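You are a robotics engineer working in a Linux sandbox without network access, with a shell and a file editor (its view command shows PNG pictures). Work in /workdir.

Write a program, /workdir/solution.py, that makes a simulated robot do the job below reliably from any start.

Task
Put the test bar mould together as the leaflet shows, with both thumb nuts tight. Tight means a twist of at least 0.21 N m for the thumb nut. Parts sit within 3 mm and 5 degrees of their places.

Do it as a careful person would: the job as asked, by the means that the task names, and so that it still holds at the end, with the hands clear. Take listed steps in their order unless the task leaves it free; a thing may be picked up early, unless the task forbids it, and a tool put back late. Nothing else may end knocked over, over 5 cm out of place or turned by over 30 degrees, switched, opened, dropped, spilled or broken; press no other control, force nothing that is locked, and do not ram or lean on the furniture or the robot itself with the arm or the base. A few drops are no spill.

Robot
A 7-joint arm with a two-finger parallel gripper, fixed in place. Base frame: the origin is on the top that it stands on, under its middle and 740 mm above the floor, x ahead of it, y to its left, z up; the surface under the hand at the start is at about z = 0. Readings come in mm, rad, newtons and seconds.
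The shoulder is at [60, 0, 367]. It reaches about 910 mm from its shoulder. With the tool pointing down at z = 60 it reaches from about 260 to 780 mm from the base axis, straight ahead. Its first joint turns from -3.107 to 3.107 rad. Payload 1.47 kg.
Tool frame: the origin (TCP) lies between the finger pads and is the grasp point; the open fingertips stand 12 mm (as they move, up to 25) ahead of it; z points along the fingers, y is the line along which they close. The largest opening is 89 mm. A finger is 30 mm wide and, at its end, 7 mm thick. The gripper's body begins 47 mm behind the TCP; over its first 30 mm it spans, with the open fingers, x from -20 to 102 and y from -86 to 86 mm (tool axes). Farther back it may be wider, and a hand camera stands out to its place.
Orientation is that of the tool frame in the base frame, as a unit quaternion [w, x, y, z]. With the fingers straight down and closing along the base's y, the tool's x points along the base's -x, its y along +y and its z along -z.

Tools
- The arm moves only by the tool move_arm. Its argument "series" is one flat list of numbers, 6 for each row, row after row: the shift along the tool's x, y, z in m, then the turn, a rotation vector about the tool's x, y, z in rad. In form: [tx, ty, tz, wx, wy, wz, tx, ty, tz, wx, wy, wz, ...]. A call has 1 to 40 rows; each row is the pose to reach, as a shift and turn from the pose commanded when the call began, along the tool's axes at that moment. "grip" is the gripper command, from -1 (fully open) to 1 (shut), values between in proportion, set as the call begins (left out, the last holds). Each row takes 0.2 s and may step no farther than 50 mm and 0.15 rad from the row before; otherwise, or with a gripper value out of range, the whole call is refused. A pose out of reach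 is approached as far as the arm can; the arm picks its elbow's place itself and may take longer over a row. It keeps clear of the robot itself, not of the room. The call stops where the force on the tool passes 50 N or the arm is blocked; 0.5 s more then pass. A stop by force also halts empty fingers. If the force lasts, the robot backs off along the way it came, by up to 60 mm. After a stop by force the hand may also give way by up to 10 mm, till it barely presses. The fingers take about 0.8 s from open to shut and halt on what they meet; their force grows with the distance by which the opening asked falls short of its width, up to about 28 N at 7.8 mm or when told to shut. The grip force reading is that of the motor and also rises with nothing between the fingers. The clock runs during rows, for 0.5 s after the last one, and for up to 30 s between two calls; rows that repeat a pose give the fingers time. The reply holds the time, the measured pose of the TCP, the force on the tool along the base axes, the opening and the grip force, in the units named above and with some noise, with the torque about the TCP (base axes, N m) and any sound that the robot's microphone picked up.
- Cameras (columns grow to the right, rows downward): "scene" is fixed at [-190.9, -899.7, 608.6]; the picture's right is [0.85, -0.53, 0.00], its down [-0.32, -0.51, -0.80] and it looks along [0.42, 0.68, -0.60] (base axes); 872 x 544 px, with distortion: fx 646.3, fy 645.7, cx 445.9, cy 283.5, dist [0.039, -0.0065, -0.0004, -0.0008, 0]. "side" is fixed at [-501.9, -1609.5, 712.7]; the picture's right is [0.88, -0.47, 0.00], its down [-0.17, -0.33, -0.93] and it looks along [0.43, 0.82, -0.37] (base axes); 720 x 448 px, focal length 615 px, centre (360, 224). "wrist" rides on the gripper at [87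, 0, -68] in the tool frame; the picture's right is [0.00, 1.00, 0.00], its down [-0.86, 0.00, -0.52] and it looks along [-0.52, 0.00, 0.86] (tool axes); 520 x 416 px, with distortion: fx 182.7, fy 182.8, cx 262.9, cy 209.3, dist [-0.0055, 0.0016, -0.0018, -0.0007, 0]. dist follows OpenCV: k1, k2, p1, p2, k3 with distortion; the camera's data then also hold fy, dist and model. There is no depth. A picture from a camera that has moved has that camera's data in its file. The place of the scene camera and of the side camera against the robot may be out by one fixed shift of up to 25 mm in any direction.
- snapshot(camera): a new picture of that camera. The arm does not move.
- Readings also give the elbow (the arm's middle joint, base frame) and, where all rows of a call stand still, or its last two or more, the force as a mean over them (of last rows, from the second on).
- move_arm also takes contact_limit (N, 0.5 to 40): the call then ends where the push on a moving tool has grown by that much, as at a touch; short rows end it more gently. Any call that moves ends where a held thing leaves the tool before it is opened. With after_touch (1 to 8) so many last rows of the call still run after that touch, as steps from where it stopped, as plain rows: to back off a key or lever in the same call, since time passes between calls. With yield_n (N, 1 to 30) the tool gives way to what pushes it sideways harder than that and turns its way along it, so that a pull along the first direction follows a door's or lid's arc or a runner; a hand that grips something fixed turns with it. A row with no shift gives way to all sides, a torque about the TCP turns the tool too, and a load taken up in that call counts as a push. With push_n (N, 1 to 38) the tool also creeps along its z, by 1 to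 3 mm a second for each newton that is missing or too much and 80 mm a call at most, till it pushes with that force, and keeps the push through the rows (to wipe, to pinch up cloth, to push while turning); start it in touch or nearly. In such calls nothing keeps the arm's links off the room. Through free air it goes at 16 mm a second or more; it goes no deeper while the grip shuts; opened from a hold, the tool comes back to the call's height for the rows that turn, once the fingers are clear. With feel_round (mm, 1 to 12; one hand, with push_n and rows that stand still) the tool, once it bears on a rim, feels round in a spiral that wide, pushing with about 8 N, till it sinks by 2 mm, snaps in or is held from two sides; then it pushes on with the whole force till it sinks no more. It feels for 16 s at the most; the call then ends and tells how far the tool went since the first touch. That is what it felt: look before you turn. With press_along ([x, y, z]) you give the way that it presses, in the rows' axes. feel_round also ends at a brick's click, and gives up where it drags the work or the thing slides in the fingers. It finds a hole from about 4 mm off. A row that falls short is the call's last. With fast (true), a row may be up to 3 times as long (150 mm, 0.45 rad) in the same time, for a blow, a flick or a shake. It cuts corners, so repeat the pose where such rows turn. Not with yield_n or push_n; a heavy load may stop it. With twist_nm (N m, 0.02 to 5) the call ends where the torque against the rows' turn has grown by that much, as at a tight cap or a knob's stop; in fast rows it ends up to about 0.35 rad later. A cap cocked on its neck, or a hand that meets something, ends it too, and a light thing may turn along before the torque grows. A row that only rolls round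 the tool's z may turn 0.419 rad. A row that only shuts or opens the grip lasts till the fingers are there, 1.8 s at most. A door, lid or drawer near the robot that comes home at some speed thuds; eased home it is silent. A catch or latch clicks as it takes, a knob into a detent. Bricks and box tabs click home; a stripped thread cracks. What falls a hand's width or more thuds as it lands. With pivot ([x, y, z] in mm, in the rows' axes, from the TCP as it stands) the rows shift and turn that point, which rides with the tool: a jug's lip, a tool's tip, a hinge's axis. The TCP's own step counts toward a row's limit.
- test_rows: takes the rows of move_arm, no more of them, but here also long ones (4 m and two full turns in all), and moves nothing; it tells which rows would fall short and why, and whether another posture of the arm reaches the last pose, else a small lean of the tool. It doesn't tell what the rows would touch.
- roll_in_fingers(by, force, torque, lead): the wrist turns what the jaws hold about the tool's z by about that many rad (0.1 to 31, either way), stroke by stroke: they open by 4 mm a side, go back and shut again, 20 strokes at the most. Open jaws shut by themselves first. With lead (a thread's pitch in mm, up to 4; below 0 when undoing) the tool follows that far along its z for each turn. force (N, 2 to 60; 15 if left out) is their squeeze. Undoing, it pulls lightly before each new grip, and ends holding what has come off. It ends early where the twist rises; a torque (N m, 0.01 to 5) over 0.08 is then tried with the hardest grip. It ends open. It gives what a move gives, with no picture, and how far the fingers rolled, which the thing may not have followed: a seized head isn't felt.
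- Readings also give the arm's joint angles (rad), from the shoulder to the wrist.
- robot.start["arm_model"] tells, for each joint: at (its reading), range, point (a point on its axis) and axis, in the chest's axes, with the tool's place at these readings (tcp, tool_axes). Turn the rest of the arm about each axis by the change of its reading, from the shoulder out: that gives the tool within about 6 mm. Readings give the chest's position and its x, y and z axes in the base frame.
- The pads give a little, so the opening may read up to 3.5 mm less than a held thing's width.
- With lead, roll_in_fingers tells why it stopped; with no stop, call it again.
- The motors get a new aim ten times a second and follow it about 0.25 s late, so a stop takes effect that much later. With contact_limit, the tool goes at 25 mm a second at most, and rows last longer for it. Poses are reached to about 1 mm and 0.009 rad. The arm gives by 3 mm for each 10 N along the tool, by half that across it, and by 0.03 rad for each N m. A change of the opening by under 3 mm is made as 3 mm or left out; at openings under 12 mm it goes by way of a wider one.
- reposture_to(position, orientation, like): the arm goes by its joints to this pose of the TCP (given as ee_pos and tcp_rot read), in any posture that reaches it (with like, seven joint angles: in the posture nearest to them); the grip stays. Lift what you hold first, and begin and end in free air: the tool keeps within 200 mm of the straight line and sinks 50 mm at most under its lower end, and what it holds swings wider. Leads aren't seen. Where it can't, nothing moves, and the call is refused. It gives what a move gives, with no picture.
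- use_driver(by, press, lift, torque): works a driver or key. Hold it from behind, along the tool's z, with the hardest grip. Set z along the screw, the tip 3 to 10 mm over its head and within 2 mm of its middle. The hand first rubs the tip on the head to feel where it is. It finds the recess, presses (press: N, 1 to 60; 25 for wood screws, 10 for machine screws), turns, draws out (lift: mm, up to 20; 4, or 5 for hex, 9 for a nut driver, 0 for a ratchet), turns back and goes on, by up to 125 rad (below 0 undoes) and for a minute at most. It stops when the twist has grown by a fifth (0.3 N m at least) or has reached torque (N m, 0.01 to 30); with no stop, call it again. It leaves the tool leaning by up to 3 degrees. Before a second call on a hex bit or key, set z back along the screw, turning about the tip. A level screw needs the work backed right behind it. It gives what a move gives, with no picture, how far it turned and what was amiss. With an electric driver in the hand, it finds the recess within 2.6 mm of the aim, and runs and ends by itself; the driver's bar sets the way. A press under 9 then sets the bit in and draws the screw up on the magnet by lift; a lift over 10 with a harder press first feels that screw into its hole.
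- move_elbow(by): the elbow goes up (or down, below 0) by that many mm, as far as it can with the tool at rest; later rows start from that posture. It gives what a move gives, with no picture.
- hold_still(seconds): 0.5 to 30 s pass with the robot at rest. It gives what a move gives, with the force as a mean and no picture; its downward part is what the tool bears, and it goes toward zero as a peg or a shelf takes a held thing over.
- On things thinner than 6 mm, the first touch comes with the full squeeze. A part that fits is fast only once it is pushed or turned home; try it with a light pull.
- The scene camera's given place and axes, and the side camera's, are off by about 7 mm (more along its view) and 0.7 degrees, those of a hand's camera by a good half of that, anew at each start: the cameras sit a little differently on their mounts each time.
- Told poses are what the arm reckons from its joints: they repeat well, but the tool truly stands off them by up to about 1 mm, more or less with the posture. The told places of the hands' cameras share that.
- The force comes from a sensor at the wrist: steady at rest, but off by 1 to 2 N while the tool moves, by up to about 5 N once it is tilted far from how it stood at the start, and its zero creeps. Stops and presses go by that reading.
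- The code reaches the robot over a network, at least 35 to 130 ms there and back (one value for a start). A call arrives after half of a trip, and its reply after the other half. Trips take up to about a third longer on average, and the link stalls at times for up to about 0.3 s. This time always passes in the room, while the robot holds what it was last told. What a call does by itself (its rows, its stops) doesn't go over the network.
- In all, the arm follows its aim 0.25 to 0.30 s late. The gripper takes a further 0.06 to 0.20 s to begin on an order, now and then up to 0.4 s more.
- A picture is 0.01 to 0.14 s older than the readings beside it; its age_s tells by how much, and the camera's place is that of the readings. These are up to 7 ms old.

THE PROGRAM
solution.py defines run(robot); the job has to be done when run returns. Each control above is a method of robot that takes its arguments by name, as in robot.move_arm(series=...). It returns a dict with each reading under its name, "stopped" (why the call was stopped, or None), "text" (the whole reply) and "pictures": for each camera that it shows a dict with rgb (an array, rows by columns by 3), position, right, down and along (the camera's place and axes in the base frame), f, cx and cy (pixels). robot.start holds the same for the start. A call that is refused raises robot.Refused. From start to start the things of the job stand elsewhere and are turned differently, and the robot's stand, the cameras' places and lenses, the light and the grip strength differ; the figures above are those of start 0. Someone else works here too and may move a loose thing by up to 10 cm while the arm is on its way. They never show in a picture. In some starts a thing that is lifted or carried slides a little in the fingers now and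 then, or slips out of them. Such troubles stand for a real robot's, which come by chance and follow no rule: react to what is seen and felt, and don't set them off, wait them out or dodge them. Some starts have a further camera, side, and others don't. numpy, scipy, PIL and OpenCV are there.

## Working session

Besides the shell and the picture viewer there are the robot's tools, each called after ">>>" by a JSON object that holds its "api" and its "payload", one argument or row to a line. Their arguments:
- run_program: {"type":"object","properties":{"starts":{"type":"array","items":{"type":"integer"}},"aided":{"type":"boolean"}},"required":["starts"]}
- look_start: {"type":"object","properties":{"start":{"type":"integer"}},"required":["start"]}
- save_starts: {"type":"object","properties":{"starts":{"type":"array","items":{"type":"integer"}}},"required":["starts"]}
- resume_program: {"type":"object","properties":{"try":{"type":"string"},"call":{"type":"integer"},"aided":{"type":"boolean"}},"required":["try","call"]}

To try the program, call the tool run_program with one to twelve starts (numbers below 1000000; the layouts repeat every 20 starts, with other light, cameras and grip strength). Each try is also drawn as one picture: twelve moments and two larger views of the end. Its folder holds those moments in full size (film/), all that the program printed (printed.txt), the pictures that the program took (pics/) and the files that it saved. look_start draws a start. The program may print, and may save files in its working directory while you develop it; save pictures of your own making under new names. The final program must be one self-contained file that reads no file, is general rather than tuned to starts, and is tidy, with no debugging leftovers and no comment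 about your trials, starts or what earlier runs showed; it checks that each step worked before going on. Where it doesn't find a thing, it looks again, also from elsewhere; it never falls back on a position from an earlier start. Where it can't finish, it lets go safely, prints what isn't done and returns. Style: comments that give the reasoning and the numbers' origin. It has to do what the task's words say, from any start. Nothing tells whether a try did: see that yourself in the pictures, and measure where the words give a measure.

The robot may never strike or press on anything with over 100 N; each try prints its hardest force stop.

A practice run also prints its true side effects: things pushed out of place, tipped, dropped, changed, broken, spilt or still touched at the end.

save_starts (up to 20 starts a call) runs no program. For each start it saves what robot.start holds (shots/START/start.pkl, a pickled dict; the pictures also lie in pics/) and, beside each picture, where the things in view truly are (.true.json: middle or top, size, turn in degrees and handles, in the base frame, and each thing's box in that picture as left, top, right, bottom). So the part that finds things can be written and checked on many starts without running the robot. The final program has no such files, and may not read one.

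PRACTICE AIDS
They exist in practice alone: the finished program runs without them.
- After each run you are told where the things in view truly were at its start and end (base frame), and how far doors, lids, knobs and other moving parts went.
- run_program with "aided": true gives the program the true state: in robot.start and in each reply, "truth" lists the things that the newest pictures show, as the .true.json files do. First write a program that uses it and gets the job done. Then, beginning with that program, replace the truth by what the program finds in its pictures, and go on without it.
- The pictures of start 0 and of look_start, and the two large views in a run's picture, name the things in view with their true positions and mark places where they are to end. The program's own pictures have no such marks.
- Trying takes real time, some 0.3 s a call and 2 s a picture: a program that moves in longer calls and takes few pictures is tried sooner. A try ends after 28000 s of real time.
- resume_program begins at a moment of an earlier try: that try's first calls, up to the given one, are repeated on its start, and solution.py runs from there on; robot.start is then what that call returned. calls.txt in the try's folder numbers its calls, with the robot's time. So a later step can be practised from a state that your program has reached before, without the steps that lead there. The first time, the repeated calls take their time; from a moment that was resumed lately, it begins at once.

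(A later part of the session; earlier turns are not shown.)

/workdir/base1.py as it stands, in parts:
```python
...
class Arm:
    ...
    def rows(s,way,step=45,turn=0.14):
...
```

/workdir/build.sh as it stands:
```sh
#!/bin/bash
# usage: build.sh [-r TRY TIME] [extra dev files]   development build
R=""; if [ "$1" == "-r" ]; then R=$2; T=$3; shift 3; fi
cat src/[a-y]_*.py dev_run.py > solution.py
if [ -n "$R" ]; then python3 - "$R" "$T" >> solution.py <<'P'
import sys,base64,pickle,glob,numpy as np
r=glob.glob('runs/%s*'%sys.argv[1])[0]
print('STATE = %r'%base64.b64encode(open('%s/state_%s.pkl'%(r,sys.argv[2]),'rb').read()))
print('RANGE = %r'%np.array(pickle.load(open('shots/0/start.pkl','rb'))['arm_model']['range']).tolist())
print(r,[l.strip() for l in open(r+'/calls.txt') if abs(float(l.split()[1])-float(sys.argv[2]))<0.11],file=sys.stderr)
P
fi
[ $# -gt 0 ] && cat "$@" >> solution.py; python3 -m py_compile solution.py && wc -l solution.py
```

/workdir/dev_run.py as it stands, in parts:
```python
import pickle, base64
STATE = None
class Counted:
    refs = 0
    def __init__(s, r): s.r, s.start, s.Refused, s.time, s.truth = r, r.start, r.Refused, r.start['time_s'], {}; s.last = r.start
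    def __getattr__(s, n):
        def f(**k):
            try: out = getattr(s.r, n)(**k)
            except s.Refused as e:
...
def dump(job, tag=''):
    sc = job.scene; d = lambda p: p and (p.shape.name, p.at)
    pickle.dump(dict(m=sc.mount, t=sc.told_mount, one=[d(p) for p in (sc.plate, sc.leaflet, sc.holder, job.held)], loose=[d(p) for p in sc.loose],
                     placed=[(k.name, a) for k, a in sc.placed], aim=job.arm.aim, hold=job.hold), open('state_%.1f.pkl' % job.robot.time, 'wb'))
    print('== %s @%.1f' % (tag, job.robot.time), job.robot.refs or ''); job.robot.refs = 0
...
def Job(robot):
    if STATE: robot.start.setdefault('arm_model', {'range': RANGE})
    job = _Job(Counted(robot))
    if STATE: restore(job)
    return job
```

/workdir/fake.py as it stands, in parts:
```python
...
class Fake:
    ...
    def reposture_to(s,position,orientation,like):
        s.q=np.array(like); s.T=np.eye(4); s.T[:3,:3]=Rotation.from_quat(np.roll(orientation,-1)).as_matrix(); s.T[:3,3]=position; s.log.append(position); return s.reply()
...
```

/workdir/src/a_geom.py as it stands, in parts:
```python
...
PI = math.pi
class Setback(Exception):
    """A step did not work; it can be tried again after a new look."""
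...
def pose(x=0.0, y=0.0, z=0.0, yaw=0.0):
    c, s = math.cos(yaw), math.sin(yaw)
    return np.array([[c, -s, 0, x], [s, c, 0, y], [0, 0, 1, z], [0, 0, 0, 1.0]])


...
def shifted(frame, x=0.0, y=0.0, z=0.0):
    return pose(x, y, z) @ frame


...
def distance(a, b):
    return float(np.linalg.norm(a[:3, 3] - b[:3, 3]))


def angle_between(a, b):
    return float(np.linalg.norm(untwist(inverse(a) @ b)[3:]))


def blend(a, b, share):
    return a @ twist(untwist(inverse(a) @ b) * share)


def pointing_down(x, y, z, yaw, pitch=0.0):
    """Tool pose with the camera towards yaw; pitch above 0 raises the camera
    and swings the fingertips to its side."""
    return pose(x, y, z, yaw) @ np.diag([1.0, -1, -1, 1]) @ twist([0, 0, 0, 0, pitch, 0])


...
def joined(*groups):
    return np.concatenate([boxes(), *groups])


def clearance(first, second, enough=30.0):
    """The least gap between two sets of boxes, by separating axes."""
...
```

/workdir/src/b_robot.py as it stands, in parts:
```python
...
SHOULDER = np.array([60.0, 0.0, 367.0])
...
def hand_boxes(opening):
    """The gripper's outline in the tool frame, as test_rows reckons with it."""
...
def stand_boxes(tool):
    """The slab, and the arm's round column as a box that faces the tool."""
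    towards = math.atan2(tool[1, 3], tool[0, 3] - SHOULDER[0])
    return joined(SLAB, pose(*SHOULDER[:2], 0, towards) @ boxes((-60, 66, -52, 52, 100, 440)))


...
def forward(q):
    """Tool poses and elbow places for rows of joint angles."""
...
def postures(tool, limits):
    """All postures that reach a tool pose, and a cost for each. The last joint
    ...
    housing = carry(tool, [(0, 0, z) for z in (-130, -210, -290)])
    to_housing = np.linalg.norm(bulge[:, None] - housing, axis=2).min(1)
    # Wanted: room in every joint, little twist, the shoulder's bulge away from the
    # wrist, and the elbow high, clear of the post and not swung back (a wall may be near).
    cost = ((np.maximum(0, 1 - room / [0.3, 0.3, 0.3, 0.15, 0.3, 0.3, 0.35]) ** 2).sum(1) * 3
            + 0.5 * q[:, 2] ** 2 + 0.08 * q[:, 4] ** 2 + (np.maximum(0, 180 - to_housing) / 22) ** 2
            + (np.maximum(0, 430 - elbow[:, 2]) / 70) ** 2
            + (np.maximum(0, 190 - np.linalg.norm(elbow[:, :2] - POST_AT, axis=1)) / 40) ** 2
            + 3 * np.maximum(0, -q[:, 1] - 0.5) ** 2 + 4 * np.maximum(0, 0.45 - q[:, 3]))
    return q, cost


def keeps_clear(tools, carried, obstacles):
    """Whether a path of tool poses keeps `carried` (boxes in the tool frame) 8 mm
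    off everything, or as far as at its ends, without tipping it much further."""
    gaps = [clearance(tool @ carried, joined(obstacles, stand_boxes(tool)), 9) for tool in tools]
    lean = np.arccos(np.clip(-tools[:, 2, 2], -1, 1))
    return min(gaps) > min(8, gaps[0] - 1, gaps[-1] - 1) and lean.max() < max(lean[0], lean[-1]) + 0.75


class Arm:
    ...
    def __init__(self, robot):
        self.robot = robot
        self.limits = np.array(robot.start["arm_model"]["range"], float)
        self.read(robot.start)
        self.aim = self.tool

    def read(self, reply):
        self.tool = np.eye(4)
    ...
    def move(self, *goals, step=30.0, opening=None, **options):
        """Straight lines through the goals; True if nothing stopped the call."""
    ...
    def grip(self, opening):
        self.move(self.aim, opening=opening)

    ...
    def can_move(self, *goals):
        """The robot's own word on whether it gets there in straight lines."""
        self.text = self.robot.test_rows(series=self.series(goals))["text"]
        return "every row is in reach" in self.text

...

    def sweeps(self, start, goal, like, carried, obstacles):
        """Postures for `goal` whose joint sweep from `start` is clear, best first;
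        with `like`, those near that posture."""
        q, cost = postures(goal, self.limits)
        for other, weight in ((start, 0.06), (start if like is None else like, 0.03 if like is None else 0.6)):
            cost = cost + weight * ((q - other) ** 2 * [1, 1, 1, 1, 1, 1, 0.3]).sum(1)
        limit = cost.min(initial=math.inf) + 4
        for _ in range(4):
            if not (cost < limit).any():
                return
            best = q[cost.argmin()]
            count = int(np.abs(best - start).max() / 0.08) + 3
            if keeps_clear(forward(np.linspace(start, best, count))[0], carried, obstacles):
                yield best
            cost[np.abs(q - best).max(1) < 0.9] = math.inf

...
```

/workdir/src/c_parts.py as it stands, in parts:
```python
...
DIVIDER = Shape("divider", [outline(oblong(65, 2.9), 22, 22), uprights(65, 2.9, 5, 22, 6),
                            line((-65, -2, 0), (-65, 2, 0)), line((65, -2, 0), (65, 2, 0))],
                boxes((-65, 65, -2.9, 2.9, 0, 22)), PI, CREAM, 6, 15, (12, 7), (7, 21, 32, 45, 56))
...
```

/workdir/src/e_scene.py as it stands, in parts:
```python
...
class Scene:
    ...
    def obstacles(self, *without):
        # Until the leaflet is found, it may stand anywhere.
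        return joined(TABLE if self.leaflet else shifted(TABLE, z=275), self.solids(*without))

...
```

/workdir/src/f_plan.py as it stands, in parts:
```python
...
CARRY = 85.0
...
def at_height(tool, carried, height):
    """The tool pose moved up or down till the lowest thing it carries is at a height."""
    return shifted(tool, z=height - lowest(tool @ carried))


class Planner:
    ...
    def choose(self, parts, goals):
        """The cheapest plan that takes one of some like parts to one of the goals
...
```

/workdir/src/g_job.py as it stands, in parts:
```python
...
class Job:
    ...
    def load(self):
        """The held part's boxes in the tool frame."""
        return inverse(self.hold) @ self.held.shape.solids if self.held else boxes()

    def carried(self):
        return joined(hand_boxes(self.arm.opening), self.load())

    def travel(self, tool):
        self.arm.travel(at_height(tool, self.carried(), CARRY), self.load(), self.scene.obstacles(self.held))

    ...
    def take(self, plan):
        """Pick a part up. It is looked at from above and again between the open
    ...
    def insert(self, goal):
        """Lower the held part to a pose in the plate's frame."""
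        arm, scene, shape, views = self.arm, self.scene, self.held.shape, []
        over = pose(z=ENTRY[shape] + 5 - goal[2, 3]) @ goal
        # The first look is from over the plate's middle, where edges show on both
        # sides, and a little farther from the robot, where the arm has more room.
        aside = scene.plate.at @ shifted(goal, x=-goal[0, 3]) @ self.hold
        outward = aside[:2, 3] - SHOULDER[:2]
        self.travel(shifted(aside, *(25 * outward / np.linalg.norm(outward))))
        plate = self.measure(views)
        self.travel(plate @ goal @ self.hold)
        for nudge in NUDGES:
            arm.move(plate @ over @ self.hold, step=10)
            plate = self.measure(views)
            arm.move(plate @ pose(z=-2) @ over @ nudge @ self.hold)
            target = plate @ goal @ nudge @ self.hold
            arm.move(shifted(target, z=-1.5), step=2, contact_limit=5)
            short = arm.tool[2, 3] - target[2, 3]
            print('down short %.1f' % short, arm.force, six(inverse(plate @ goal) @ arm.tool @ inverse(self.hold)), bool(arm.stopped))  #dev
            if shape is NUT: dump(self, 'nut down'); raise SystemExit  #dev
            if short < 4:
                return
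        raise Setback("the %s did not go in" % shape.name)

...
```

```bash
cd /workdir && ls runs | tail -12; ls runs/014_start7 runs/016_start7 2>/dev/null | head -30; tail -25 runs/016_start7/printed.txt | cut -c1-200; cut -c1-300 runs/017_start7/printed.txt | head
```

```text
010_start0
011_start0
012_start0
012_start7
013_start0
013_start7
014_start0
014_start7
015_start7
016_start0
016_start7
017_start7
runs/014_start7:
calls.txt
film
film.png
pics
printed.txt
solution.py
state_108.0.pkl
state_138.6.pkl
state_48.8.pkl

runs/016_start7:
calls.txt
film
film.png
pics
printed.txt
solution.py
state_125.6.pkl
state_44.9.pkl
state_94.2.pkl
hand [0.05 0.02 0.04|-0.000 -0.001 -0.000] 0.99 120 plate [-0.05 -0.51 0.09|0.003 0.004 0.008] 0.82 107
down short 1.8 [ 0.4 -0.9 -2.8] [0.05 -0.40 1.77|-0.003 0.002 -0.001] True
== end bar @94.2 
plan 1.1 (200.9,230.6,-0.0|4.8) [14.32 0.00 -30.38|0.000 0.150 0.000] (-77.0,0.0,18.0|-90.0) 0
confirm 1.00 143 [-0.71 -0.77 0.00|0.000 0.000 -0.001] 2
confirm 0.79 151 [-0.81 -0.24 0.00|0.000 0.000 0.000] 2
grip 34.0 [-0.8 -0.1  2.8] [1.18 -0.33 -0.07|-0.001 0.001 -0.001]
hand [1.27 -0.43 1.38|-0.000 0.005 -0.002] 0.92 109 plate [0.05 -0.96 0.90|-0.002 -0.001 0.003] 0.82 219
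hand [0.05 0.01 0.08|-0.000 -0.001 -0.000] 0.92 109 plate [-0.01 -0.99 0.80|-0.001 -0.002 0.003] 0.92 130
down short 1.4 [-0.3 -0.5 -2.8] [-0.15 0.30 1.38|0.003 -0.001 -0.001] True
== divider @125.6 
plan 8.1 (271.7,-156.9,11.5|50.1) [0.00 0.00 -39.67|0.000 0.000 0.000] (0.0,-52.0,33.0|180.0) 0
confirm 1.00 76 [0.40 -0.45 0.00|-0.000 0.000 -0.001] 7
confirm 0.97 76 [-0.30 -0.19 -0.00|0.000 0.000 -0.001] 7
grip 6.0 [-0.2  0.   0.1] [0.24 0.26 0.12|0.001 0.002 -0.004]
REF [212.  61. 125.] [ 1.8 -0.2 -1.2  2.9  2.6 -0.4  2.7] [-0.4 -0.2 -0.2  3.  -0.1  0.4 -1.4]
REF [212.  61. 125.] [ 2.1 -0.8 -1.4  3.   1.9 -0.9 -2.8] [-0.4 -0.2 -0.2  3.  -0.1  0.4 -1.4]
REF [212.  61. 125.] [ 1.8 -0.2 -1.2  2.9  2.6 -0.4  2.7] [-0.5 -0.3 -0.2  3.  -0.1  0.5 -1.4]
REF [212.  61. 125.] [ 2.1 -0.8 -1.4  3.   1.9 -0.9 -2.8] [-0.5 -0.3 -0.2  3.  -0.1  0.5 -1.4]
REF [301.  97. 150.] [ 2.4 -0.4 -1.8  2.5  2.4 -0.7  2.7] [-0.1 -0.3 -0.   3.  -0.   0.5 -1.3]
REF [212.  61. 125.] [ 1.8 -0.2 -1.2  2.9  2.6 -0.4  2.7] [ 0.2 -0.3  0.2  3.   0.1  0.5 -1.3]
REF [212.  61. 125.] [ 1.8 -0.2 -1.2  2.9  2.6 -0.4  2.7] [-0.5 -0.3 -0.2  2.7 -0.1  0.7 -1.4]
joints [-0.24 -0.59 -0.41  2.75 -0.27  0.96 -1.29]
Trying again: no clear way to [212.  61. 125.]
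Not done: no clear way to [212.  61. 125.]
206 {'it found no way there; nothing moved'}
```

```bash
cd /workdir && cat > dev_x.py <<'E'

def run(robot):
    job=Job(robot); arm=job.arm; sc=job.scene; rng=np.random.default_rng(1); log=[]
    np.set_printoptions(precision=1,suppress=True)
    shape=DIVIDER; arm.grip(15)
    plan=job.planner.choose([p for p in sc.loose if p.shape is shape],[(0,pose(0,52,18))])
    job.take(plan); dump(job,'held'); t=job.robot.time
    hand=job.carried()
    while len(log)<150:
        r,b=rng.choice([rng.uniform(128,200),rng.uniform(128,340)]),rng.uniform(-.7,.7)
        g=pointing_down(60+r*math.cos(b),r*math.sin(b),rng.choice([125,125,180,250,330]),rng.uniform(-PI,PI))
        if clearance(g@hand,joined(stand_boxes(g),sc.obstacles()))<6: continue
        q,c=postures(g,arm.limits); q=q[c<c.min(initial=1e9)+5]
        if not len(q): continue
        like=q[rng.integers(len(q))]; q0=arm.joints
        if min(clearance(T@hand,sc.obstacles()) for T in forward(np.linspace(q0,like,30))[0])<25: continue
        try:
            turn=np.roll(Rotation.from_matrix(g[:3,:3]).as_quat(),1)
            rep=robot.reposture_to(position=g[:3,3].tolist(),orientation=turn.tolist(),like=like.tolist()); arm.read(rep); arm.aim=g
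            log.append((q0,like,1,arm.joints,rep['time_s']-t,g,arm.stopped)); t=rep['time_s']
        except robot.Refused as e: log.append((q0,like,0,str(e),0,g,None))
    pickle.dump((log,[]),open('log.pkl','wb')); print(sum(l[2] for l in log),set(l[3] for l in log if not l[2]),arm.opening)
E
./build.sh -r 016_start7 125.6 dev_x.py
```

```text
1281 solution.pyruns/016_start7 ['64 125.6 s move_arm']
```

>>> {"api": "resume_program", "payload": {
  "try": "016_start7",
  "call": 64,
  "aided": true
}}

```text
start 7: the program ran to its end; ended at 326 s after 160 calls; force stops 0; side effects: mould divider4 is still touched; picture: runs/018_start7/film.png
truly, at the start (base frame, mm): slotted end bar middle [201.0, 229.0, 11.0], turned -85.0 degrees; clamp strap middle [236.0, 371.0, 5.0], turned -82.0 degrees; slotted end bar middle [204.0, 306.0, 11.0], turned -86.0 degrees; clamp strap middle [165.0, 439.0, 5.0], turned -96.0 degrees; divider strip middle [247.0, -137.0, 23.0], turned -130.0 degrees; divider strip middle [272.0, -157.0, 23.0], turned -130.0 degrees; divider strip middle [296.0, -178.0, 23.0], turned -130.0 degrees; divider strip middle [321.0, -198.0, 23.0], turned -130.0 degrees; divider strip middle [345.0, -219.0, 23.0], turned -130.0 degrees; stop block middle [134.0, -262.0, 19.0], turned -124.0 degrees; stop block middle [121.0, -318.0, 19.0], turned -93.0 degrees; stop block middle [187.0, -319.0, 19.0], turned -94.0 degrees; thumb nut middle [107.0, -372.0, 9.0], turned -114.0 degrees; thumb nut middle [224.0, -405.0, 9.0], turned -64.0 degrees; leaflet middle [514.0, -75.0, 133.0], turned -91.0 degrees; divider holder middle [296.0, -178.0, 10.0], turned -130.0 degrees
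truly, at the end (base frame, mm): slotted end bar middle [239.0, 127.0, 29.0], turned 90.0 degrees; clamp strap middle [236.0, 371.0, 5.0], turned -82.0 degrees; slotted end bar middle [239.0, -27.0, 29.0], turned -90.0 degrees; clamp strap middle [165.0, 439.0, 5.0], turned -96.0 degrees; divider strip middle [247.0, -137.0, 23.0], turned -130.0 degrees; divider strip middle [272.0, -157.0, 23.0], turned -130.0 degrees; divider strip middle [296.0, -178.0, 23.0], turned -130.0 degrees; divider strip middle [321.0, -198.0, 23.0], turned -130.0 degrees; divider strip middle [252.0, -122.0, 301.0], turned -27.0 degrees; stop block middle [134.0, -262.0, 19.0], turned -124.0 degrees; stop block middle [121.0, -318.0, 19.0], turned -93.0 degrees; stop block middle [187.0, -319.0, 19.0], turned -94.0 degrees; thumb nut middle [107.0, -372.0, 9.0], turned -114.0 degrees; thumb nut middle [224.0, -405.0, 9.0], turned -64.0 degrees; divider holder middle [296.0, -178.0, 10.0], turned -130.0 degrees; leaflet middle [514.0, -75.0, 133.0], turned -91.0 degrees
plan 0.9 (345.7,-218.5,11.5|-129.9) [-0.52 0.00 -41.64|0.000 0.150 0.000] (0.0,52.0,18.0|0.0) 0
confirm 1.00 68 [-0.16 -0.47 0.00|0.000 0.000 0.001] 6
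confirm 0.97 76 [-0.17 -0.24 -0.00|-0.000 0.000 -0.000] 6
grip 6.0 [-0.3 -0.4 -0.1] [-0.12 -0.00 0.20|-0.005 0.004 -0.003]
== held @141.0 
53 {'it found no way there; nothing moved'} 6.0
```

```bash
cd /workdir && cat > t16.py <<'E'
from core import *
np.set_printoptions(precision=1)
log,desc=pickle.load(open(sys.argv[1]+'/log.pkl','rb')) if 'sys' in dir() else None
E
cat > t16.py <<'E'
import sys
from core import *
np.set_printoptions(precision=2)
log,desc=pickle.load(open(sys.argv[1]+'/log.pkl','rb')); hand=hand_boxes(15); rows=[]
for q0,like,ok,q1,dt,g,st in log:
    Q=np.linspace(q0,like,40); T=forward(Q)[0]; a,b=T[0,:3,3],T[-1,:3,3]
    gap=min(clearance(t@hand,stand_boxes(t),60) for t in T); sink=min(a[2],b[2])-T[:,2,3].min()
    u=(b-a)/np.linalg.norm(b-a); d=T[:,:3,3]-a; off=np.linalg.norm(d-np.outer(np.clip(d@u,0,np.linalg.norm(b-a)),u),axis=1).max()
    lean=np.arccos(-T[:,2,2].clip(-1,1)).max()
    rows.append((ok,gap,sink,off,lean,np.abs(like-q0).max(),dt,np.abs(q1-like).max() if ok else 0))
R=np.array(rows)
for lo,hi in [(0,.1),(.1,.2),(.2,.25),(.25,.3),(.3,.35),(.35,.4),(.4,.5),(.5,.6),(.6,.8),(.8,1.2),(1.2,4)]:
    m=(R[:,4]>=lo)&(R[:,4]<hi); print(lo,hi,m.sum(),R[m,0].sum(), R[m&(R[:,0]==1),7].max(initial=0).round(2))
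print(np.sort(R[R[:,0]==1,4])[-12:], np.sort(R[R[:,0]==0,4])[:12])
for l,r in zip(log,R):
    if r[0] and r[4]>.3: print(l[0].round(1),l[3].round(1),r[1:])
E
python3 t16.py runs/018_start7
```

```text
0 0.1 50 46.0 0.1
0.1 0.2 7 4.0 0.08
0.2 0.25 1 1.0 0.13
0.25 0.3 0 0.0 0.0
0.3 0.35 4 0.0 0.0
0.35 0.4 1 1.0 0.09
0.4 0.5 5 1.0 0.12
0.5 0.6 2 0.0 0.0
0.6 0.8 7 0.0 0.0
0.8 1.2 23 0.0 0.0
1.2 4 50 0.0 0.0
[0.08 0.09 0.09 0.09 0.1  0.1  0.11 0.14 0.17 0.23 0.36 0.41] [0.01 0.02 0.06 0.09 0.13 0.14 0.16 0.31 0.32 0.34 0.34 0.4 ]
[-1.7 -0.1  1.1  2.8  0.1  0.4 -2.4] [ 0.8 -1.6 -0.5  2.8 -0.5  1.9  2.3] [10.71  0.   75.98  0.41  4.73  6.2   0.12]
[-1.6 -1.5  1.1  2.6  1.1  1.7  2.4] [ 1.2 -0.3 -1.3  2.8 -0.7  0.5  1.2] [ 60.     0.   147.62   0.36   2.79   4.6    0.09]
```

```bash
cd /workdir && python3 - <<'E'
import re
p='src/b_robot.py'; s=open(p).read()
a=s.index("    def sweeps(self")
s=s[:a]+'''    def choices(self, goal):
        """The postures for a pose and their costs, without those that led nowhere."""
        q, cost = postures(goal, self.limits)
        for joints in self.shunned:
            cost[np.abs(q - joints)[:, :6].max(1) < 0.6] += 20
        return q, cost

    def sweeps(self, start, goal, like, carried, obstacles):
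        """Postures for `goal` whose joint sweep from `start` is clear, best first;
        with `like`, those near that posture."""
        q, cost = self.choices(goal)
        for other, weight in ((start, 0.06), (start if like is None else like, 0.03 if like is None else 0.6)):
            cost = cost + weight * ((q - other) ** 2 * [1, 1, 1, 1, 1, 1, 0.3]).sum(1)
        limit = cost.min(initial=math.inf) + 4
        for _ in range(4):
            if not (cost < limit).any():
                return
            best = q[cost.argmin()]
            if keeps_clear(forward(sweep(start, best))[0], carried, obstacles):
                yield best
            cost[np.abs(q - best).max(1) < 0.9] = math.inf

    def routes(self, goal):
        """Routes as lists of (pose, posture to be like), the shortest first. Close to
        its column the arm is folded tight and can't turn the wrist over, so the
        others leave in the present posture and come back in the last one."""
        q, cost = self.choices(goal)
        if not len(q):
            return
        ends, first, last = [self.aim, goal], self.joints, q[cost.argmin()]
        radius = [math.hypot(*(t[:2, 3] - SHOULDER[:2])) for t in ends]
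        bearing = [math.atan2(t[1, 3], t[0, 3] - SHOULDER[0]) for t in ends]
        yield [(goal, None)]
        for lift, least in ((25, 260), (70, 320), (70, 0), (130, 290), (230, 330)):
            way = []
            for share in (0, 0.5, 1):
                point = blend(*ends, share)
                r, b = max(least, np.interp(share, [0, 1], radius)), np.interp(share, [0, 1], bearing)
                point[:3, 3] = SHOULDER[0] + r * math.cos(b), r * math.sin(b), point[2, 3] + lift
                way.append(point)
            out, middle, back, end = zip(way + [goal], (first, None, last, last))
            yield from ([back, end], [out, (goal, None)], [out, back, end], [out, middle, back, end])

    def travel(self, goal, load, obstacles, onward=None):
        """Go through free air, and arrive in a posture from which the arm can go
        straight on to the pose `onward`."""
        carried, self.shunned = joined(hand_boxes(self.opening), load), []
        near = distance(self.aim, goal) < 60 and angle_between(self.aim, goal) < 0.2
        arrived = near and self.slide(goal, carried, obstacles)
        for _ in range(5):
            if arrived or self.take_route(goal, carried, obstacles):
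                if onward is None or self.can_move(onward):
                    return
                print('SHUN', self.joints.round(1), self.text[40:200])  #dev
                self.shunned.append(self.joints)
            else:
                break
            arrived = False
        print('joints', self.joints.round(2))  #dev
        raise Setback("no clear way to %s" % goal[:3, 3].round())

    def take_route(self, goal, carried, obstacles):
        for route in self.routes(goal):
            joints = self.joints
            for point, like in route:
                joints = None if joints is None else next(self.sweeps(joints, point, like, carried, obstacles), None)
            if joints is not None and all(self.hop(point, like, carried, obstacles) for point, like in route):
                return True
        return False

    def hop(self, goal, like, carried, obstacles):
        """Go by the joints where that works, since it resets the posture."""
        start = self.joints
        for posture in self.sweeps(start, goal, like, carried, obstacles):
            with contextlib.suppress(self.robot.Refused):
                self.follow(sweep(start, posture))
                return True
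            if self.joints is not start:
                return False
        return distance(self.aim, goal) < 150 and self.slide(goal, carried, obstacles)

    def slide(self, goal, carried, obstacles):
        """Go in a straight line if that is clear and the robot says that it can."""
        line = np.array([blend(self.aim, goal, share) for share in np.linspace(0, 1, 9)])
        return keeps_clear(line, carried, obstacles) and self.can_move(goal) and self.move(goal)

    def follow(self, path):
        """Go along a sweep in pieces, so that the robot keeps to the way that was
        checked. With a load, it takes no piece that tips the tool by over 0.35 rad."""
        tools = forward(path)[0]
        tipping = np.linalg.norm(np.diff(tools[:, 2, :3], axis=0), axis=1)
        progress = np.cumsum(np.maximum(tipping / 0.3, np.abs(path[1] - path[0]).max() / 2.0))
        count = math.ceil(progress[-1])
        for k in [*np.searchsorted(progress, progress[-1] * np.arange(1, count) / count) + 1, -1]:
            turn = np.roll(Rotation.from_matrix(tools[k, :3, :3]).as_quat(), 1)
            self.read(self.robot.reposture_to(position=tools[k, :3, 3].tolist(), orientation=turn.tolist(),
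                                              like=path[k].tolist()))
            self.aim = self.tool if self.stopped else tools[k]
            if self.stopped:
                raise Setback("stopped on the way: %s" % self.stopped)
'''
s=s.replace('''def keeps_clear(''','''def sweep(start, end):
    return np.linspace(start, end, int(np.abs(end - start).max() / 0.08) + 3)


def keeps_clear(''')
s=s.replace("        self.aim = self.tool\n\n    def read","        self.aim, self.shunned = self.tool, []\n\n    def read")
s=s.replace("+ 3 * np.maximum(0, -q[:, 1] - 0.5) ** 2 + 4 * np.maximum(0, 0.45 - q[:, 3]))","+ 3 * np.maximum(0, -q[:, 1] - 0.5) ** 2 + 4 * np.maximum(0, 0.45 - q[:, 3]) + 1.5 * (q[:, 5] < 0))")
open(p,'w').write(s)
p='src/g_job.py'; s=open(p).read()
s=s.replace("self.arm.travel(at_height(tool, self.carried(), CARRY), self.load(), self.scene.obstacles(self.held))","self.arm.travel(at_height(tool, self.carried(), CARRY), self.load(), self.scene.obstacles(self.held),\n                        tool if descend else None)")
s=s.replace("def travel(self, tool):","def travel(self, tool, descend=True):")
s=s.replace("self.travel(shifted(aside, *(25 * outward / np.linalg.norm(outward))))","self.travel(shifted(aside, *(25 * outward / np.linalg.norm(outward))), descend=False)")
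open(p,'w').write(s)
p='dev_run.py'; s=open(p).read()
s=s.replace("STATE = None\n","""STATE = None
import builtins, io
def print(*a, **k):
    f = io.StringIO(); builtins.print(*a, **k, file=f); t = f.getvalue()
    open('log.txt', 'a').write(t)
    if t.startswith(('Trying', 'Not', 'Done', '!')): builtins.print(t[:150].rstrip())
""")
open(p,'w').write(s)
E
./build.sh; python3 fake.py 7 0
```

```text
1296 solution.py
7 33 bar1:21 bar1:23 div10:35 div4:51 div4:11 div3:11 div2:31 blo3:41 blo4:11 blo3:11 str3:11 str2:21 nut1:11 nut0:21
0 17 bar1:21 bar3:52 div1:24 div2:21 div2:11 div2:11 div2:21 blo1:12 blo2:22 blo2:61 str2:21 str2:11 nut0:11 nut0:21
```

```bash
cd /workdir && ./build.sh
```

```text
1296 solution.py
```

>>> {"api": "run_program", "payload": {
  "starts": [0,7,13,8],
  "aided": true
}}

```text
start 0: the program ran to its end; ended at 470 s after 389 calls; force stops 0; side effects: mould nut0 is still touched; picture: runs/019_start0/film.png
truly, at the start (base frame, mm): slotted end bar middle [190.0, -66.0, 11.0], turned -88.0 degrees; clamp strap middle [366.0, 59.0, 5.0], turned -90.0 degrees; slotted end bar middle [243.0, -5.0, 11.0], turned -89.0 degrees; clamp strap middle [321.0, 147.0, 5.0], turned -98.0 degrees; divider strip middle [261.0, -468.0, 23.0], turned -82.0 degrees; divider strip middle [293.0, -463.0, 23.0], turned -82.0 degrees; divider strip middle [325.0, -459.0, 23.0], turned -82.0 degrees; divider strip middle [356.0, -454.0, 23.0], turned -82.0 degrees; divider strip middle [388.0, -450.0, 23.0], turned -82.0 degrees; stop block middle [199.0, -500.0, 19.0], turned -119.0 degrees; stop block middle [139.0, -530.0, 19.0], turned -117.0 degrees; stop block middle [241.0, -569.0, 19.0], turned -57.0 degrees; thumb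 nut middle [195.0, -652.0, 9.0], turned -110.0 degrees; thumb nut middle [356.0, -587.0, 9.0], turned -82.0 degrees; mould base plate middle [240.0, -250.0, 33.0], turned -90.0 degrees; divider holder middle [325.0, -459.0, 10.0], turned -82.0 degrees
truly, at the end (base frame, mm): slotted end bar middle [241.0, -327.0, 29.0], turned -90.0 degrees; clamp strap middle [241.0, -173.0, 45.0], turned -90.0 degrees; slotted end bar middle [241.0, -172.0, 29.0], turned 90.0 degrees; clamp strap middle [241.0, -327.0, 45.0], turned -90.0 degrees; divider strip middle [214.0, -250.0, 29.0], turned -90.0 degrees; divider strip middle [241.0, -250.0, 29.0], turned -90.0 degrees; divider strip middle [267.0, -250.0, 29.0], turned -90.0 degrees; divider strip middle [293.0, -250.0, 29.0], turned -90.0 degrees; divider strip middle [189.0, -249.0, 29.0], turned 90.0 degrees; stop block middle [201.0, -289.0, 37.0], turned 0.0 degrees; stop block middle [253.0, -241.0, 37.0], turned -90.0 degrees; stop block middle [227.0, -264.0, 37.0], turned 180.0 degrees; thumb nut middle [240.0, -175.0, 73.0], turned -19.0 degrees; thumb nut middle [356.0, -587.0, 9.0], turned -82.0 degrees; mould base plate middle [240.0, -250.0, 33.0], turned -90.0 degrees; divider holder middle [325.0, -459.0, 10.0], turned -82.0 degrees

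start 7: the program ran to its end; ended at 164 s after 120 calls; force stops 0; side effects: mould comb1 is still touched; picture: runs/019_start7/film.png
truly, at the start (base frame, mm): slotted end bar middle [201.0, 229.0, 11.0], turned -85.0 degrees; clamp strap middle [236.0, 371.0, 5.0], turned -82.0 degrees; slotted end bar middle [204.0, 306.0, 11.0], turned -86.0 degrees; clamp strap middle [165.0, 439.0, 5.0], turned -96.0 degrees; divider strip middle [247.0, -137.0, 23.0], turned -130.0 degrees; divider strip middle [272.0, -157.0, 23.0], turned -130.0 degrees; divider strip middle [296.0, -178.0, 23.0], turned -130.0 degrees; divider strip middle [321.0, -198.0, 23.0], turned -130.0 degrees; divider strip middle [345.0, -219.0, 23.0], turned -130.0 degrees; stop block middle [134.0, -262.0, 19.0], turned -124.0 degrees; stop block middle [121.0, -318.0, 19.0], turned -93.0 degrees; stop block middle [187.0, -319.0, 19.0], turned -94.0 degrees; thumb nut middle [107.0, -372.0, 9.0], turned -114.0 degrees; thumb nut middle [224.0, -405.0, 9.0], turned -64.0 degrees; leaflet middle [514.0, -75.0, 133.0], turned -91.0 degrees; divider holder middle [296.0, -178.0, 10.0], turned -130.0 degrees
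truly, at the end (base frame, mm): slotted end bar middle [201.0, 229.0, 11.0], turned -85.0 degrees; clamp strap middle [236.0, 371.0, 5.0], turned -82.0 degrees; slotted end bar middle [237.0, -29.0, 76.0], turned -89.0 degrees; clamp strap middle [165.0, 439.0, 5.0], turned -96.0 degrees; divider strip middle [247.0, -137.0, 23.0], turned -130.0 degrees; divider strip middle [272.0, -157.0, 23.0], turned -130.0 degrees; divider strip middle [296.0, -178.0, 23.0], turned -130.0 degrees; divider strip middle [321.0, -198.0, 23.0], turned -130.0 degrees; divider strip middle [345.0, -219.0, 23.0], turned -130.0 degrees; stop block middle [134.0, -262.0, 19.0], turned -124.0 degrees; stop block middle [121.0, -318.0, 19.0], turned -93.0 degrees; stop block middle [187.0, -319.0, 19.0], turned -94.0 degrees; thumb nut middle [107.0, -372.0, 9.0], turned -114.0 degrees; thumb nut middle [224.0, -405.0, 9.0], turned -64.0 degrees; mould base plate middle [240.0, 50.0, 33.0], turned -90.0 degrees; divider holder middle [296.0, -178.0, 10.0], turned -130.0 degrees
Trying again: the end bar did not go in
Not done: the end bar did not go in

start 13: the program ran to its end; ended at 449 s after 360 calls; force stops 0; side effects: mould nut0 is still touched; picture: runs/019_start13/film.png
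truly, at the start (base frame, mm): slotted end bar middle [193.0, -182.0, 11.0], turned -100.0 degrees; clamp strap middle [197.0, -16.0, 5.0], turned -90.0 degrees; slotted end bar middle [197.0, -93.0, 11.0], turned -87.0 degrees; clamp strap middle [307.0, 50.0, 5.0], turned -82.0 degrees; divider strip middle [170.0, -560.0, 23.0], turned -88.0 degrees; divider strip middle [202.0, -559.0, 23.0], turned -88.0 degrees; divider strip middle [233.0, -558.0, 23.0], turned -88.0 degrees; divider strip middle [265.0, -557.0, 23.0], turned -88.0 degrees; divider strip middle [297.0, -556.0, 23.0], turned -88.0 degrees; stop block middle [66.0, -715.0, 19.0], turned -88.0 degrees; stop block middle [247.0, -696.0, 19.0], turned -87.0 degrees; stop block middle [405.0, -709.0, 19.0], turned -61.0 degrees; thumb nut middle [124.0, -712.0, 9.0], turned -86.0 degrees; thumb nut middle [166.0, -772.0, 9.0], turned -103.0 degrees; mould base plate middle [240.0, -350.0, 33.0], turned -90.0 degrees; divider holder middle [233.0, -558.0, 10.0], turned -88.0 degrees
truly, at the end (base frame, mm): slotted end bar middle [240.0, -427.0, 29.0], turned -90.0 degrees; clamp strap middle [241.0, -273.0, 45.0], turned -90.0 degrees; slotted end bar middle [241.0, -273.0, 29.0], turned 90.0 degrees; clamp strap middle [240.0, -428.0, 45.0], turned -90.0 degrees; divider strip middle [267.0, -351.0, 29.0], turned -90.0 degrees; divider strip middle [240.0, -351.0, 29.0], turned 90.0 degrees; divider strip middle [188.0, -350.0, 29.0], turned -90.0 degrees; divider strip middle [215.0, -350.0, 29.0], turned -90.0 degrees; divider strip middle [293.0, -351.0, 29.0], turned -90.0 degrees; stop block middle [201.0, -391.0, 37.0], turned -90.0 degrees; stop block middle [227.0, -365.0, 37.0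], turned 0.0 degrees; stop block middle [254.0, -341.0, 37.0], turned 0.0 degrees; thumb nut middle [241.0, -428.0, 73.0], turned -55.0 degrees; thumb nut middle [166.0, -772.0, 9.0], turned -103.0 degrees; mould base plate middle [240.0, -350.0, 33.0], turned -90.0 degrees; divider holder middle [233.0, -558.0, 10.0], turned -88.0 degrees

start 8: the program did not end by itself; ended at 50 s after 32 calls; force stops 0; side effects: none; picture: runs/019_start8/film.png
truly, at the start (base frame, mm): slotted end bar middle [334.0, 126.0, 11.0], turned -36.0 degrees; clamp strap middle [221.0, 173.0, 5.0], turned -32.0 degrees; slotted end bar middle [196.0, 0.0, 11.0], turned -48.0 degrees; clamp strap middle [173.0, 331.0, 5.0], turned -17.0 degrees; divider strip middle [518.0, -184.0, 23.0], turned -65.0 degrees; divider strip middle [547.0, -170.0, 23.0], turned -65.0 degrees; divider strip middle [575.0, -156.0, 23.0], turned -65.0 degrees; divider strip middle [604.0, -143.0, 23.0], turned -65.0 degrees; divider strip middle [633.0, -129.0, 23.0], turned -65.0 degrees; stop block middle [422.0, -300.0, 19.0], turned -30.0 degrees; stop block middle [619.0, -352.0, 19.0], turned -17.0 degrees; stop block middle [681.0, -85.0, 19.0], turned -41.0 degrees; thumb nut middle [526.0, -348.0, 9.0], turned -67.0 degrees; thumb nut middle [733.0, -307.0, 9.0], turned -81.0 degrees; mould base plate middle [382.0, -42.0, 33.0], turned -45.0 degrees; divider holder middle [575.0, -156.0, 10.0], turned -65.0 degrees
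truly, at the end (base frame, mm): slotted end bar middle [334.0, 126.0, 11.0], turned -36.0 degrees; clamp strap middle [221.0, 173.0, 5.0], turned -32.0 degrees; slotted end bar middle [196.0, 0.0, 11.0], turned -48.0 degrees; clamp strap middle [173.0, 331.0, 5.0], turned -17.0 degrees; divider strip middle [518.0, -184.0, 23.0], turned -65.0 degrees; divider strip middle [547.0, -170.0, 23.0], turned -65.0 degrees; divider strip middle [575.0, -156.0, 23.0], turned -65.0 degrees; divider strip middle [604.0, -143.0, 23.0], turned -65.0 degrees; divider strip middle [633.0, -129.0, 23.0], turned -65.0 degrees; stop block middle [422.0, -300.0, 19.0], turned -30.0 degrees; stop block middle [619.0, -352.0, 19.0], turned -17.0 degrees; stop block middle [681.0, -85.0, 19.0], turned -41.0 degrees; thumb nut middle [526.0, -348.0, 9.0], turned -67.0 degrees; thumb nut middle [733.0, -307.0, 9.0], turned -81.0 degrees; mould base plate middle [382.0, -42.0, 33.0], turned -45.0 degrees
```

```bash
cd /workdir; tail -8 runs/019_start8/printed.txt | cut -c1-200; echo; cut -c1-170 runs/019_start7/log.txt | head -24; echo; grep -E '^(==|down|SH|REF|lost|grip)' runs/019_start0/log.txt | cut -c1-150
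```

```text
pins [-64.8 -43.1]
mount [-1.09 -0.92 -1.47|0.005 0.004 -0.001] plate (240.5,50.9,0.0|-90.1) [0, 0, 0, 0, 0]
== end bar @62.2 
plan 1.2 (204.4,307.5,0.0|4.3) [3.37 0.00 -31.76|0.000 -0.300 0.000] (77.0,0.0,18.0|90.0) 0
confirm 0.96 151 [0.25 -0.83 0.00|0.000 0.000 -0.002] 4
confirm 0.63 143 [-0.78 0.01 0.00|0.000 0.000 0.002] 4
grip 34.0 [-1.1 -1.  -0.4] [0.43 -0.20 -0.15|-0.000 0.002 -0.001]
hand [1.32 -0.46 1.36|-0.000 0.004 -0.004] 0.97 120 plate [0.10 -0.37 -0.86|-0.004 -0.000 0.003] 0.81 132
hand [0.06 0.02 0.04|-0.000 -0.000 -0.000] 0.97 120 plate [-0.56 -0.99 -0.06|0.004 0.002 0.003] 0.96 106
down short 43.7 [ 0.6 -1.3 -3.3] [0.76 -0.11 43.66|0.002 -0.002 -0.003] True
hand [0.04 -0.01 0.01|-0.000 0.000 -0.000] 0.96 120 plate [-0.20 -0.27 0.00|-0.001 0.005 0.006] 0.82 107
down short 30.9 [-0.3 -1.3 -2.9] [-0.03 -0.25 30.88|-0.002 -0.004 -0.004] True
hand [-0.03 -0.01 -0.00|-0.000 -0.001 -0.000] 0.97 120 plate [-0.62 -0.73 -0.13|0.003 0.002 0.001] 0.96 107
down short 48.7 [-0.2 -0.9 -3. ] [-0.57 0.99 48.70|-0.001 -0.002 0.001] True
hand [-0.01 -0.01 0.00|-0.000 0.000 -0.000] 0.96 120 plate [-0.05 -0.51 -0.13|0.003 0.007 0.009] 0.88 106
down short 48.5 [-0.5 -0.7 -3.2] [0.29 -0.92 48.51|-0.001 0.000 0.000] True
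hand [0.03 0.00 -0.00|-0.000 -0.000 0.000] 0.99 120 plate [-0.70 -1.09 -0.18|0.005 0.001 0.001] 0.97 107
down short 47.1 [-0.2 -1.5 -3.1] [1.75 -0.10 47.10|0.002 -0.005 -0.003] True
hand [0.06 -0.01 0.03|-0.001 -0.000 -0.000] 0.98 120 plate [-0.72 0.18 0.04|0.000 0.003 0.001] 0.94 108
down short 43.7 [ 1.2 -1.3 -3.2] [-0.31 -0.07 43.68|-0.003 0.000 -0.002] True
hand [-0.06 -0.01 -0.02|-0.000 0.000 0.000] 0.99 120 plate [-0.08 -0.43 -0.16|0.001 0.005 0.011] 0.93 107
down short 37.4 [-0.4 -1.  -2.9] [0.67 0.25 37.41|0.001 -0.002 0.017] True
hand [0.20 0.01 0.08|-0.000 -0.005 0.000] 0.98 119 plate [-0.63 0.07 0.02|-0.001 0.003 0.000] 0.89 106
down short 34.9 [-0.2 -1.6 -2.9] [-0.24 -0.62 34.90|-0.001 0.005 -0.010] True

== end bar @56.0 
grip 34.1 [-0.6  0.1  0. ] [-0.03 -1.74 0.60|-0.002 0.001 -0.002]
down short 1.9 [-0.7  0.4 -2.9] [0.47 0.47 1.89|-0.001 -0.001 -0.000] True
== end bar @116.6 
grip 34.1 [-0.3  0.1  0.1] [0.67 -0.84 -0.21|-0.001 -0.000 -0.001]
down short 49.1 [ 0.2  0.3 -2.8] [-0.17 0.34 49.17|-0.004 0.006 0.001] True
down short 49.3 [-0.1  0.5 -2.7] [-0.74 0.05 49.40|-0.004 0.005 0.002] True
down short 49.2 [ 0.1  0.2 -2.5] [-0.74 1.03 49.26|-0.003 0.005 0.005] True
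down short 49.8 [ 0.1  0.2 -2.6] [-0.13 -1.09 49.77|-0.005 -0.001 -0.000] True
down short 2.3 [ 0.3 -1.1 -2.3] [0.84 -0.76 2.27|-0.007 -0.000 0.000] True
== divider @158.2 
grip 5.9 [-0.1  0.4  0.1] [-0.14 -0.33 -0.21|-0.002 0.002 0.005]
down short -0.8 [-0.9  0.1  0.5] [-0.09 0.58 -0.79|0.004 0.001 -0.001] True
== divider @185.5 
grip 5.9 [-0.3  0.1  0.1] [0.12 -0.32 0.31|-0.001 -0.001 0.004]
down short -0.0 [-0.5 -0.1  0.6] [0.62 0.05 -0.02|-0.001 -0.001 -0.003] True
== divider @212.9 
grip 5.9 [-0.2  0.1  0.3] [-0.70 -0.41 -0.04|0.003 0.001 0.001]
down short -0.3 [-0.1 -0.3  2.6] [0.40 0.38 -0.33|0.005 0.003 0.001] False
== divider @237.6 
grip 5.9 [-0.4  0.1  0.1] [-0.08 -0.15 0.27|-0.000 0.001 -0.000]
down short -0.7 [-0.5 -0.1  2.8] [-0.00 0.36 -0.70|0.006 0.004 -0.004] False
== divider @261.5 
grip 5.9 [-0.2  0.5  0. ] [-0.83 -0.33 0.63|0.001 0.000 0.004]
down short -0.1 [0.  0.4 3.2] [0.04 -0.06 -0.08|0.001 0.000 0.003] False
== stop block @284.8 
grip 18.5 [-0.4  0.   0.3] [0.53 0.21 -0.02|0.006 -0.002 0.005]
down short 0.4 [ 0.1 -0.8  0.6] [-1.26 -0.17 0.39|0.001 0.005 0.000] True
== stop block @308.5 
grip 18.5 [-0.1  0.3  0.1] [0.90 -0.12 -0.56|-0.006 -0.002 -0.020]
down short 20.5 [-0.1  0.3  0.3] [-0.28 0.32 20.54|-0.001 0.001 -0.003] True
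down short 20.6 [-0.1  0.3  1. ] [0.19 0.41 20.56|0.001 -0.002 -0.002] True
down short 20.1 [-0.3  0.5  1.1] [0.27 1.45 20.14|-0.001 -0.002 -0.003] True
down short 20.4 [0.  0.2 0.3] [0.09 -0.67 20.41|0.000 -0.004 -0.002] True
down short 20.4 [-0.4  0.4  1. ] [1.45 -0.11 20.35|-0.003 -0.003 -0.002] True
down short 20.1 [0.1 0.5 0.8] [-0.68 0.53 20.10|0.001 -0.006 -0.003] True
down short 20.4 [0.1 0.6 1.3] [-0.12 0.08 20.41|-0.002 -0.004 0.016] True
down short 20.0 [-0.3  0.8  1. ] [0.11 -0.10 20.05|-0.001 0.002 -0.019] True
down short 20.4 [0.  0.1 1. ] [0.21 2.71 20.40|0.003 -0.001 -0.001] True
down short 20.3 [0.1 0.6 0.5] [1.39 -0.83 20.33|0.001 -0.001 -0.000] True
down short -1.4 [ 0.2 -0.5  0.4] [-1.82 0.68 -1.37|0.003 0.001 0.002] False
== stop block @369.0 
grip 18.5 [0.1 0.2 0.2] [0.82 -0.17 -0.13|-0.009 -0.001 -0.013]
down short -0.5 [-0.5  1.4  2.8] [-0.26 -0.28 -0.47|-0.001 -0.001 -0.001] False
== clamp strap @390.8 
grip 34.1 [0.  0.4 1.2] [-2.07 -0.57 0.38|-0.006 -0.004 -0.001]
down short 24.9 [ 0.   0.5 -1.3] [0.16 -0.52 24.93|0.002 -0.001 0.003] True
down short -0.6 [-0.7  0.4  0.2] [-0.23 -1.22 -0.60|-0.002 0.002 0.001] True
== clamp strap @421.0 
grip 34.1 [-0.7  0.4  0.3] [-0.41 -0.22 0.46|-0.002 -0.001 -0.005]
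down short -0.0 [-0.5  0.8  1. ] [0.22 -0.36 -0.04|-0.002 -0.003 -0.002] True
== thumb nut @446.6 
grip 27.5 [0.1 0.3 0.4] [0.08 0.44 0.63|-0.002 -0.001 0.003]
down short -1.2 [ 0.1  0.4 -0.3] [0.67 0.57 -1.16|-0.002 -0.003 -0.001] False
== nut down @469.5 
```

```bash
cd /workdir && ls runs/019_start8; cat runs/019_start8/log.txt; tail -3 runs/019_start8/calls.txt; echo; grep -E '^(==|down|SH|REF|lost|Try)' runs/019_start13/log.txt | cut -c1-150; grep -E '^(down)' runs/019_start7/log.txt | tail -8; sed -n '/@308.5/,/@369/p' runs/019_start0/log.txt | head -12
```

```text
calls.txt
film
film.png
log.txt
pics
printed.txt
solution.py
pins [-72.1 -51.6]
30 48.3 s reposture_to
31 49.5 s reposture_to
32 49.6 s snapshot

== end bar @69.6 
down short 40.1 [ 1.2 -1.  -3.7] [0.60 -0.51 40.06|-0.002 -0.002 0.000] True
down short 37.0 [ 1.8 -1.5 -3.6] [0.80 -0.82 37.04|-0.005 -0.001 0.001] True
down short 48.5 [ 0.   0.1 -2.1] [-0.23 1.11 48.49|0.002 0.002 0.001] True
down short 29.7 [ 1.4 -0.2 -3.4] [0.79 -1.02 29.69|-0.001 -0.001 0.001] True
down short 1.5 [ 0.3 -1.3 -2.2] [1.28 -0.56 1.54|0.002 -0.002 0.004] True
== end bar @144.7 
down short 1.3 [-0.5  0.1 -2.2] [0.64 0.50 1.28|0.002 -0.000 0.001] True
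== divider @172.0 
down short -0.8 [-0.2  0.   2.2] [0.11 -0.11 -0.77|0.002 0.001 -0.003] False
== divider @194.7 
down short -0.1 [0.1 0.2 0.4] [0.23 -0.15 -0.09|-0.002 0.002 -0.002] True
== divider @218.9 
down short -0.2 [-0.1  0.9  3.2] [-0.47 -0.28 -0.24|0.004 0.004 0.000] False
== divider @245.4 
down short -0.5 [-0.6  0.7  2.5] [-0.29 -0.27 -0.54|-0.000 0.001 -0.002] False
== divider @271.6 
down short -0.7 [0.3 0.1 0.6] [0.29 0.07 -0.75|0.001 0.002 0.001] True
== stop block @295.8 
down short -0.8 [0.3 1.2 1.1] [-0.07 0.41 -0.81|-0.003 -0.003 0.004] False
== stop block @317.8 
down short -1.7 [-1.7  0.2  0.4] [-0.91 -0.04 -1.69|-0.000 0.008 0.001] False
== stop block @341.2 
down short 0.1 [1.  0.2 0.9] [0.29 -0.34 0.07|0.004 -0.004 0.002] True
== clamp strap @365.9 
down short 0.0 [-0.1  1.9  4.2] [0.21 -0.35 0.05|0.000 0.003 0.001] False
== clamp strap @399.2 
down short -0.4 [-0.8  0.5  0.7] [-0.38 0.03 -0.47|0.003 -0.002 -0.000] True
== thumb nut @428.8 
down short -1.2 [0.1 0.5 0.5] [-0.16 0.14 -1.21|-0.003 -0.001 0.002] False
== nut down @448.6 
down short 48.8 [-0.2 -1.  -3. ] [-0.56 2.24 48.85|-0.000 0.001 -0.001] True
down short 48.5 [-0.2 -0.8 -2.8] [1.42 -1.27 48.46|-0.004 -0.004 0.002] True
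down short 48.8 [-0.5 -1.  -3.2] [-1.89 0.01 48.78|-0.003 -0.003 0.002] True
down short 48.7 [-0.2 -0.8 -2.8] [1.21 1.46 48.70|0.003 -0.000 0.003] True
down short 48.6 [-0.1 -0.9 -2.9] [-0.63 -2.02 48.65|-0.001 0.002 0.004] True
down short 49.2 [-0.3 -0.9 -2.9] [-1.39 0.85 49.18|-0.002 -0.003 -0.002] True
down short 36.5 [-0.6 -0.9 -3.1] [1.56 -0.02 36.46|-0.002 0.001 -0.001] True
down short 49.2 [-0.3 -0.8 -2.9] [-1.98 -1.88 49.17|-0.002 -0.001 -0.001] True
== stop block @308.5 
plan 1.5 (241.0,-569.4,-0.0|-54.0) [1.45 0.00 -57.32|0.000 -0.300 0.000] (15.0,-13.0,18.0|-90.0) 0
confirm 1.00 50 [-1.10 -0.83 -0.00|0.000 0.000 -0.022] 4
confirm 1.00 50 [-0.60 -0.17 -0.00|0.000 0.000 -0.020] 4
grip 18.5 [-0.1  0.3  0.1] [0.90 -0.12 -0.56|-0.006 -0.002 -0.020]
hand [0.25 0.15 -0.03|0.000 -0.008 0.000] 0.97 31 plate [-0.35 0.65 0.69|0.001 -0.002 -0.004] 0.77 333
hand [-0.43 0.03 -0.45|0.000 -0.007 0.000] 1.00 32 plate [-0.35 0.61 0.85|0.003 -0.003 -0.004] 0.81 303
down short 20.5 [-0.1  0.3  0.3] [-0.28 0.32 20.54|-0.001 0.001 -0.003] True
hand [-0.28 -0.14 -0.18|0.000 -0.003 0.000] 1.00 32 plate [-0.26 0.68 0.49|0.003 -0.001 -0.005] 0.73 301
down short 20.6 [-0.1  0.3  1. ] [0.19 0.41 20.56|0.001 -0.002 -0.002] True
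hand [0.04 0.02 -0.01|0.000 -0.001 0.000] 1.00 32 plate [-0.28 0.66 0.61|0.003 -0.004 -0.004] 0.80 301
down short 20.1 [-0.3  0.5  1.1] [0.27 1.45 20.14|-0.001 -0.002 -0.003] True
```

```bash
cd /workdir && cat t9.py; cat runs/019_start8/printed.txt | head -5; free -m; dmesg 2>/dev/null | tail -3; cat /sys/fs/cgroup/memory.events 2>/dev/null; cat /sys/fs/cgroup/memory.max /sys/fs/cgroup/memory.peak 2>/dev/null
```

```text
from core import *
import sys,time,collections
for run in sys.argv[1:]:
    sc=Scene(None,None); F=wrist_files(run); t=time.time()
    m0=mount_by_fingers([load_view(f) for f in F[:3]]); V=[load_view(f,89,m0) for f in F[:11]]
    sc.mount=m0; sc.plate=sc.spot(PLATE,V[:3],V[0].tool[:2,3],520,1,3)[0]; sc.mount=fit([sc.plate],V[:3],ON_TABLE,SLAB,mount=m0)
    for v in V[3:]: v.eye=v.told@sc.mount
    sc.leaflet=sc.spot(LEAFLET,V[:5],sc.plate.at[:2,3],360,1,4)[0]
    sc.take_stock(V[:5],V[5:])
    tp,tl,P=truth(start_of(run)); bad=[]
    for p in sc.loose:
        q=min((q for q in P if q.shape is p.shape),key=lambda q:distance(p.at,q.at)); da=(heading(p.at)-heading(q.at)+p.shape.period/2)%p.shape.period-p.shape.period/2
        if distance(p.at,q.at)>3 or (abs(da)>.1 and p.shape is not NUT): bad.append((p.shape.name,show(p.at),show(q.at)))
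    print('==',run[-7:],round(time.time()-t),show(inverse(tp.at)@sc.plate.at),[sc.missing(s) for s in COUNTS],bad,flush=True)
               total        used        free      shared  buff/cache   available
Mem:            3984         326        3614          13         261        3658
Swap:              0           0           0
```

```bash
cd /workdir && ls runs/019_start8/pics | wc -l; /usr/bin/time -v python3 t9.py runs/019_start8 2>&1 | grep -E '==|mount|Maximum res|Elapsed|User|Error|error'; python3 - <<'E'
import resource,sys,time
sys.argv=['x','runs/019_start0']
exec(open('/workdir/t9.py').read())
print(resource.getrusage(0).ru_maxrss/1e3)
sys.argv=['x','runs/019_start8']
exec(open('/workdir/t9.py').read())
print(resource.getrusage(0).ru_maxrss/1e3)
E
```

```text
28
pins [-77.5 -61.7]
mount [2.29 -0.28 -6.05|-0.002 0.003 0.000] plate (239.9,-250.6,-0.0|-90.0) [0, 0, 0, 0, 0]
== _start0 30 (0.6,-0.1,-0.0|0.0) [0, 0, 0, 0, 0] []
1456.876
pins [-72.1 -51.6]
mount [-3.32 -1.13 1.19|-0.001 0.003 0.004] plate (382.1,-42.1,0.0|-45.0) [0, 1, 0, 0, 0]
== _start8 29 (0.2,-0.0,0.0|0.0) [0, 1, 0, 0, 0] []
1456.876
```

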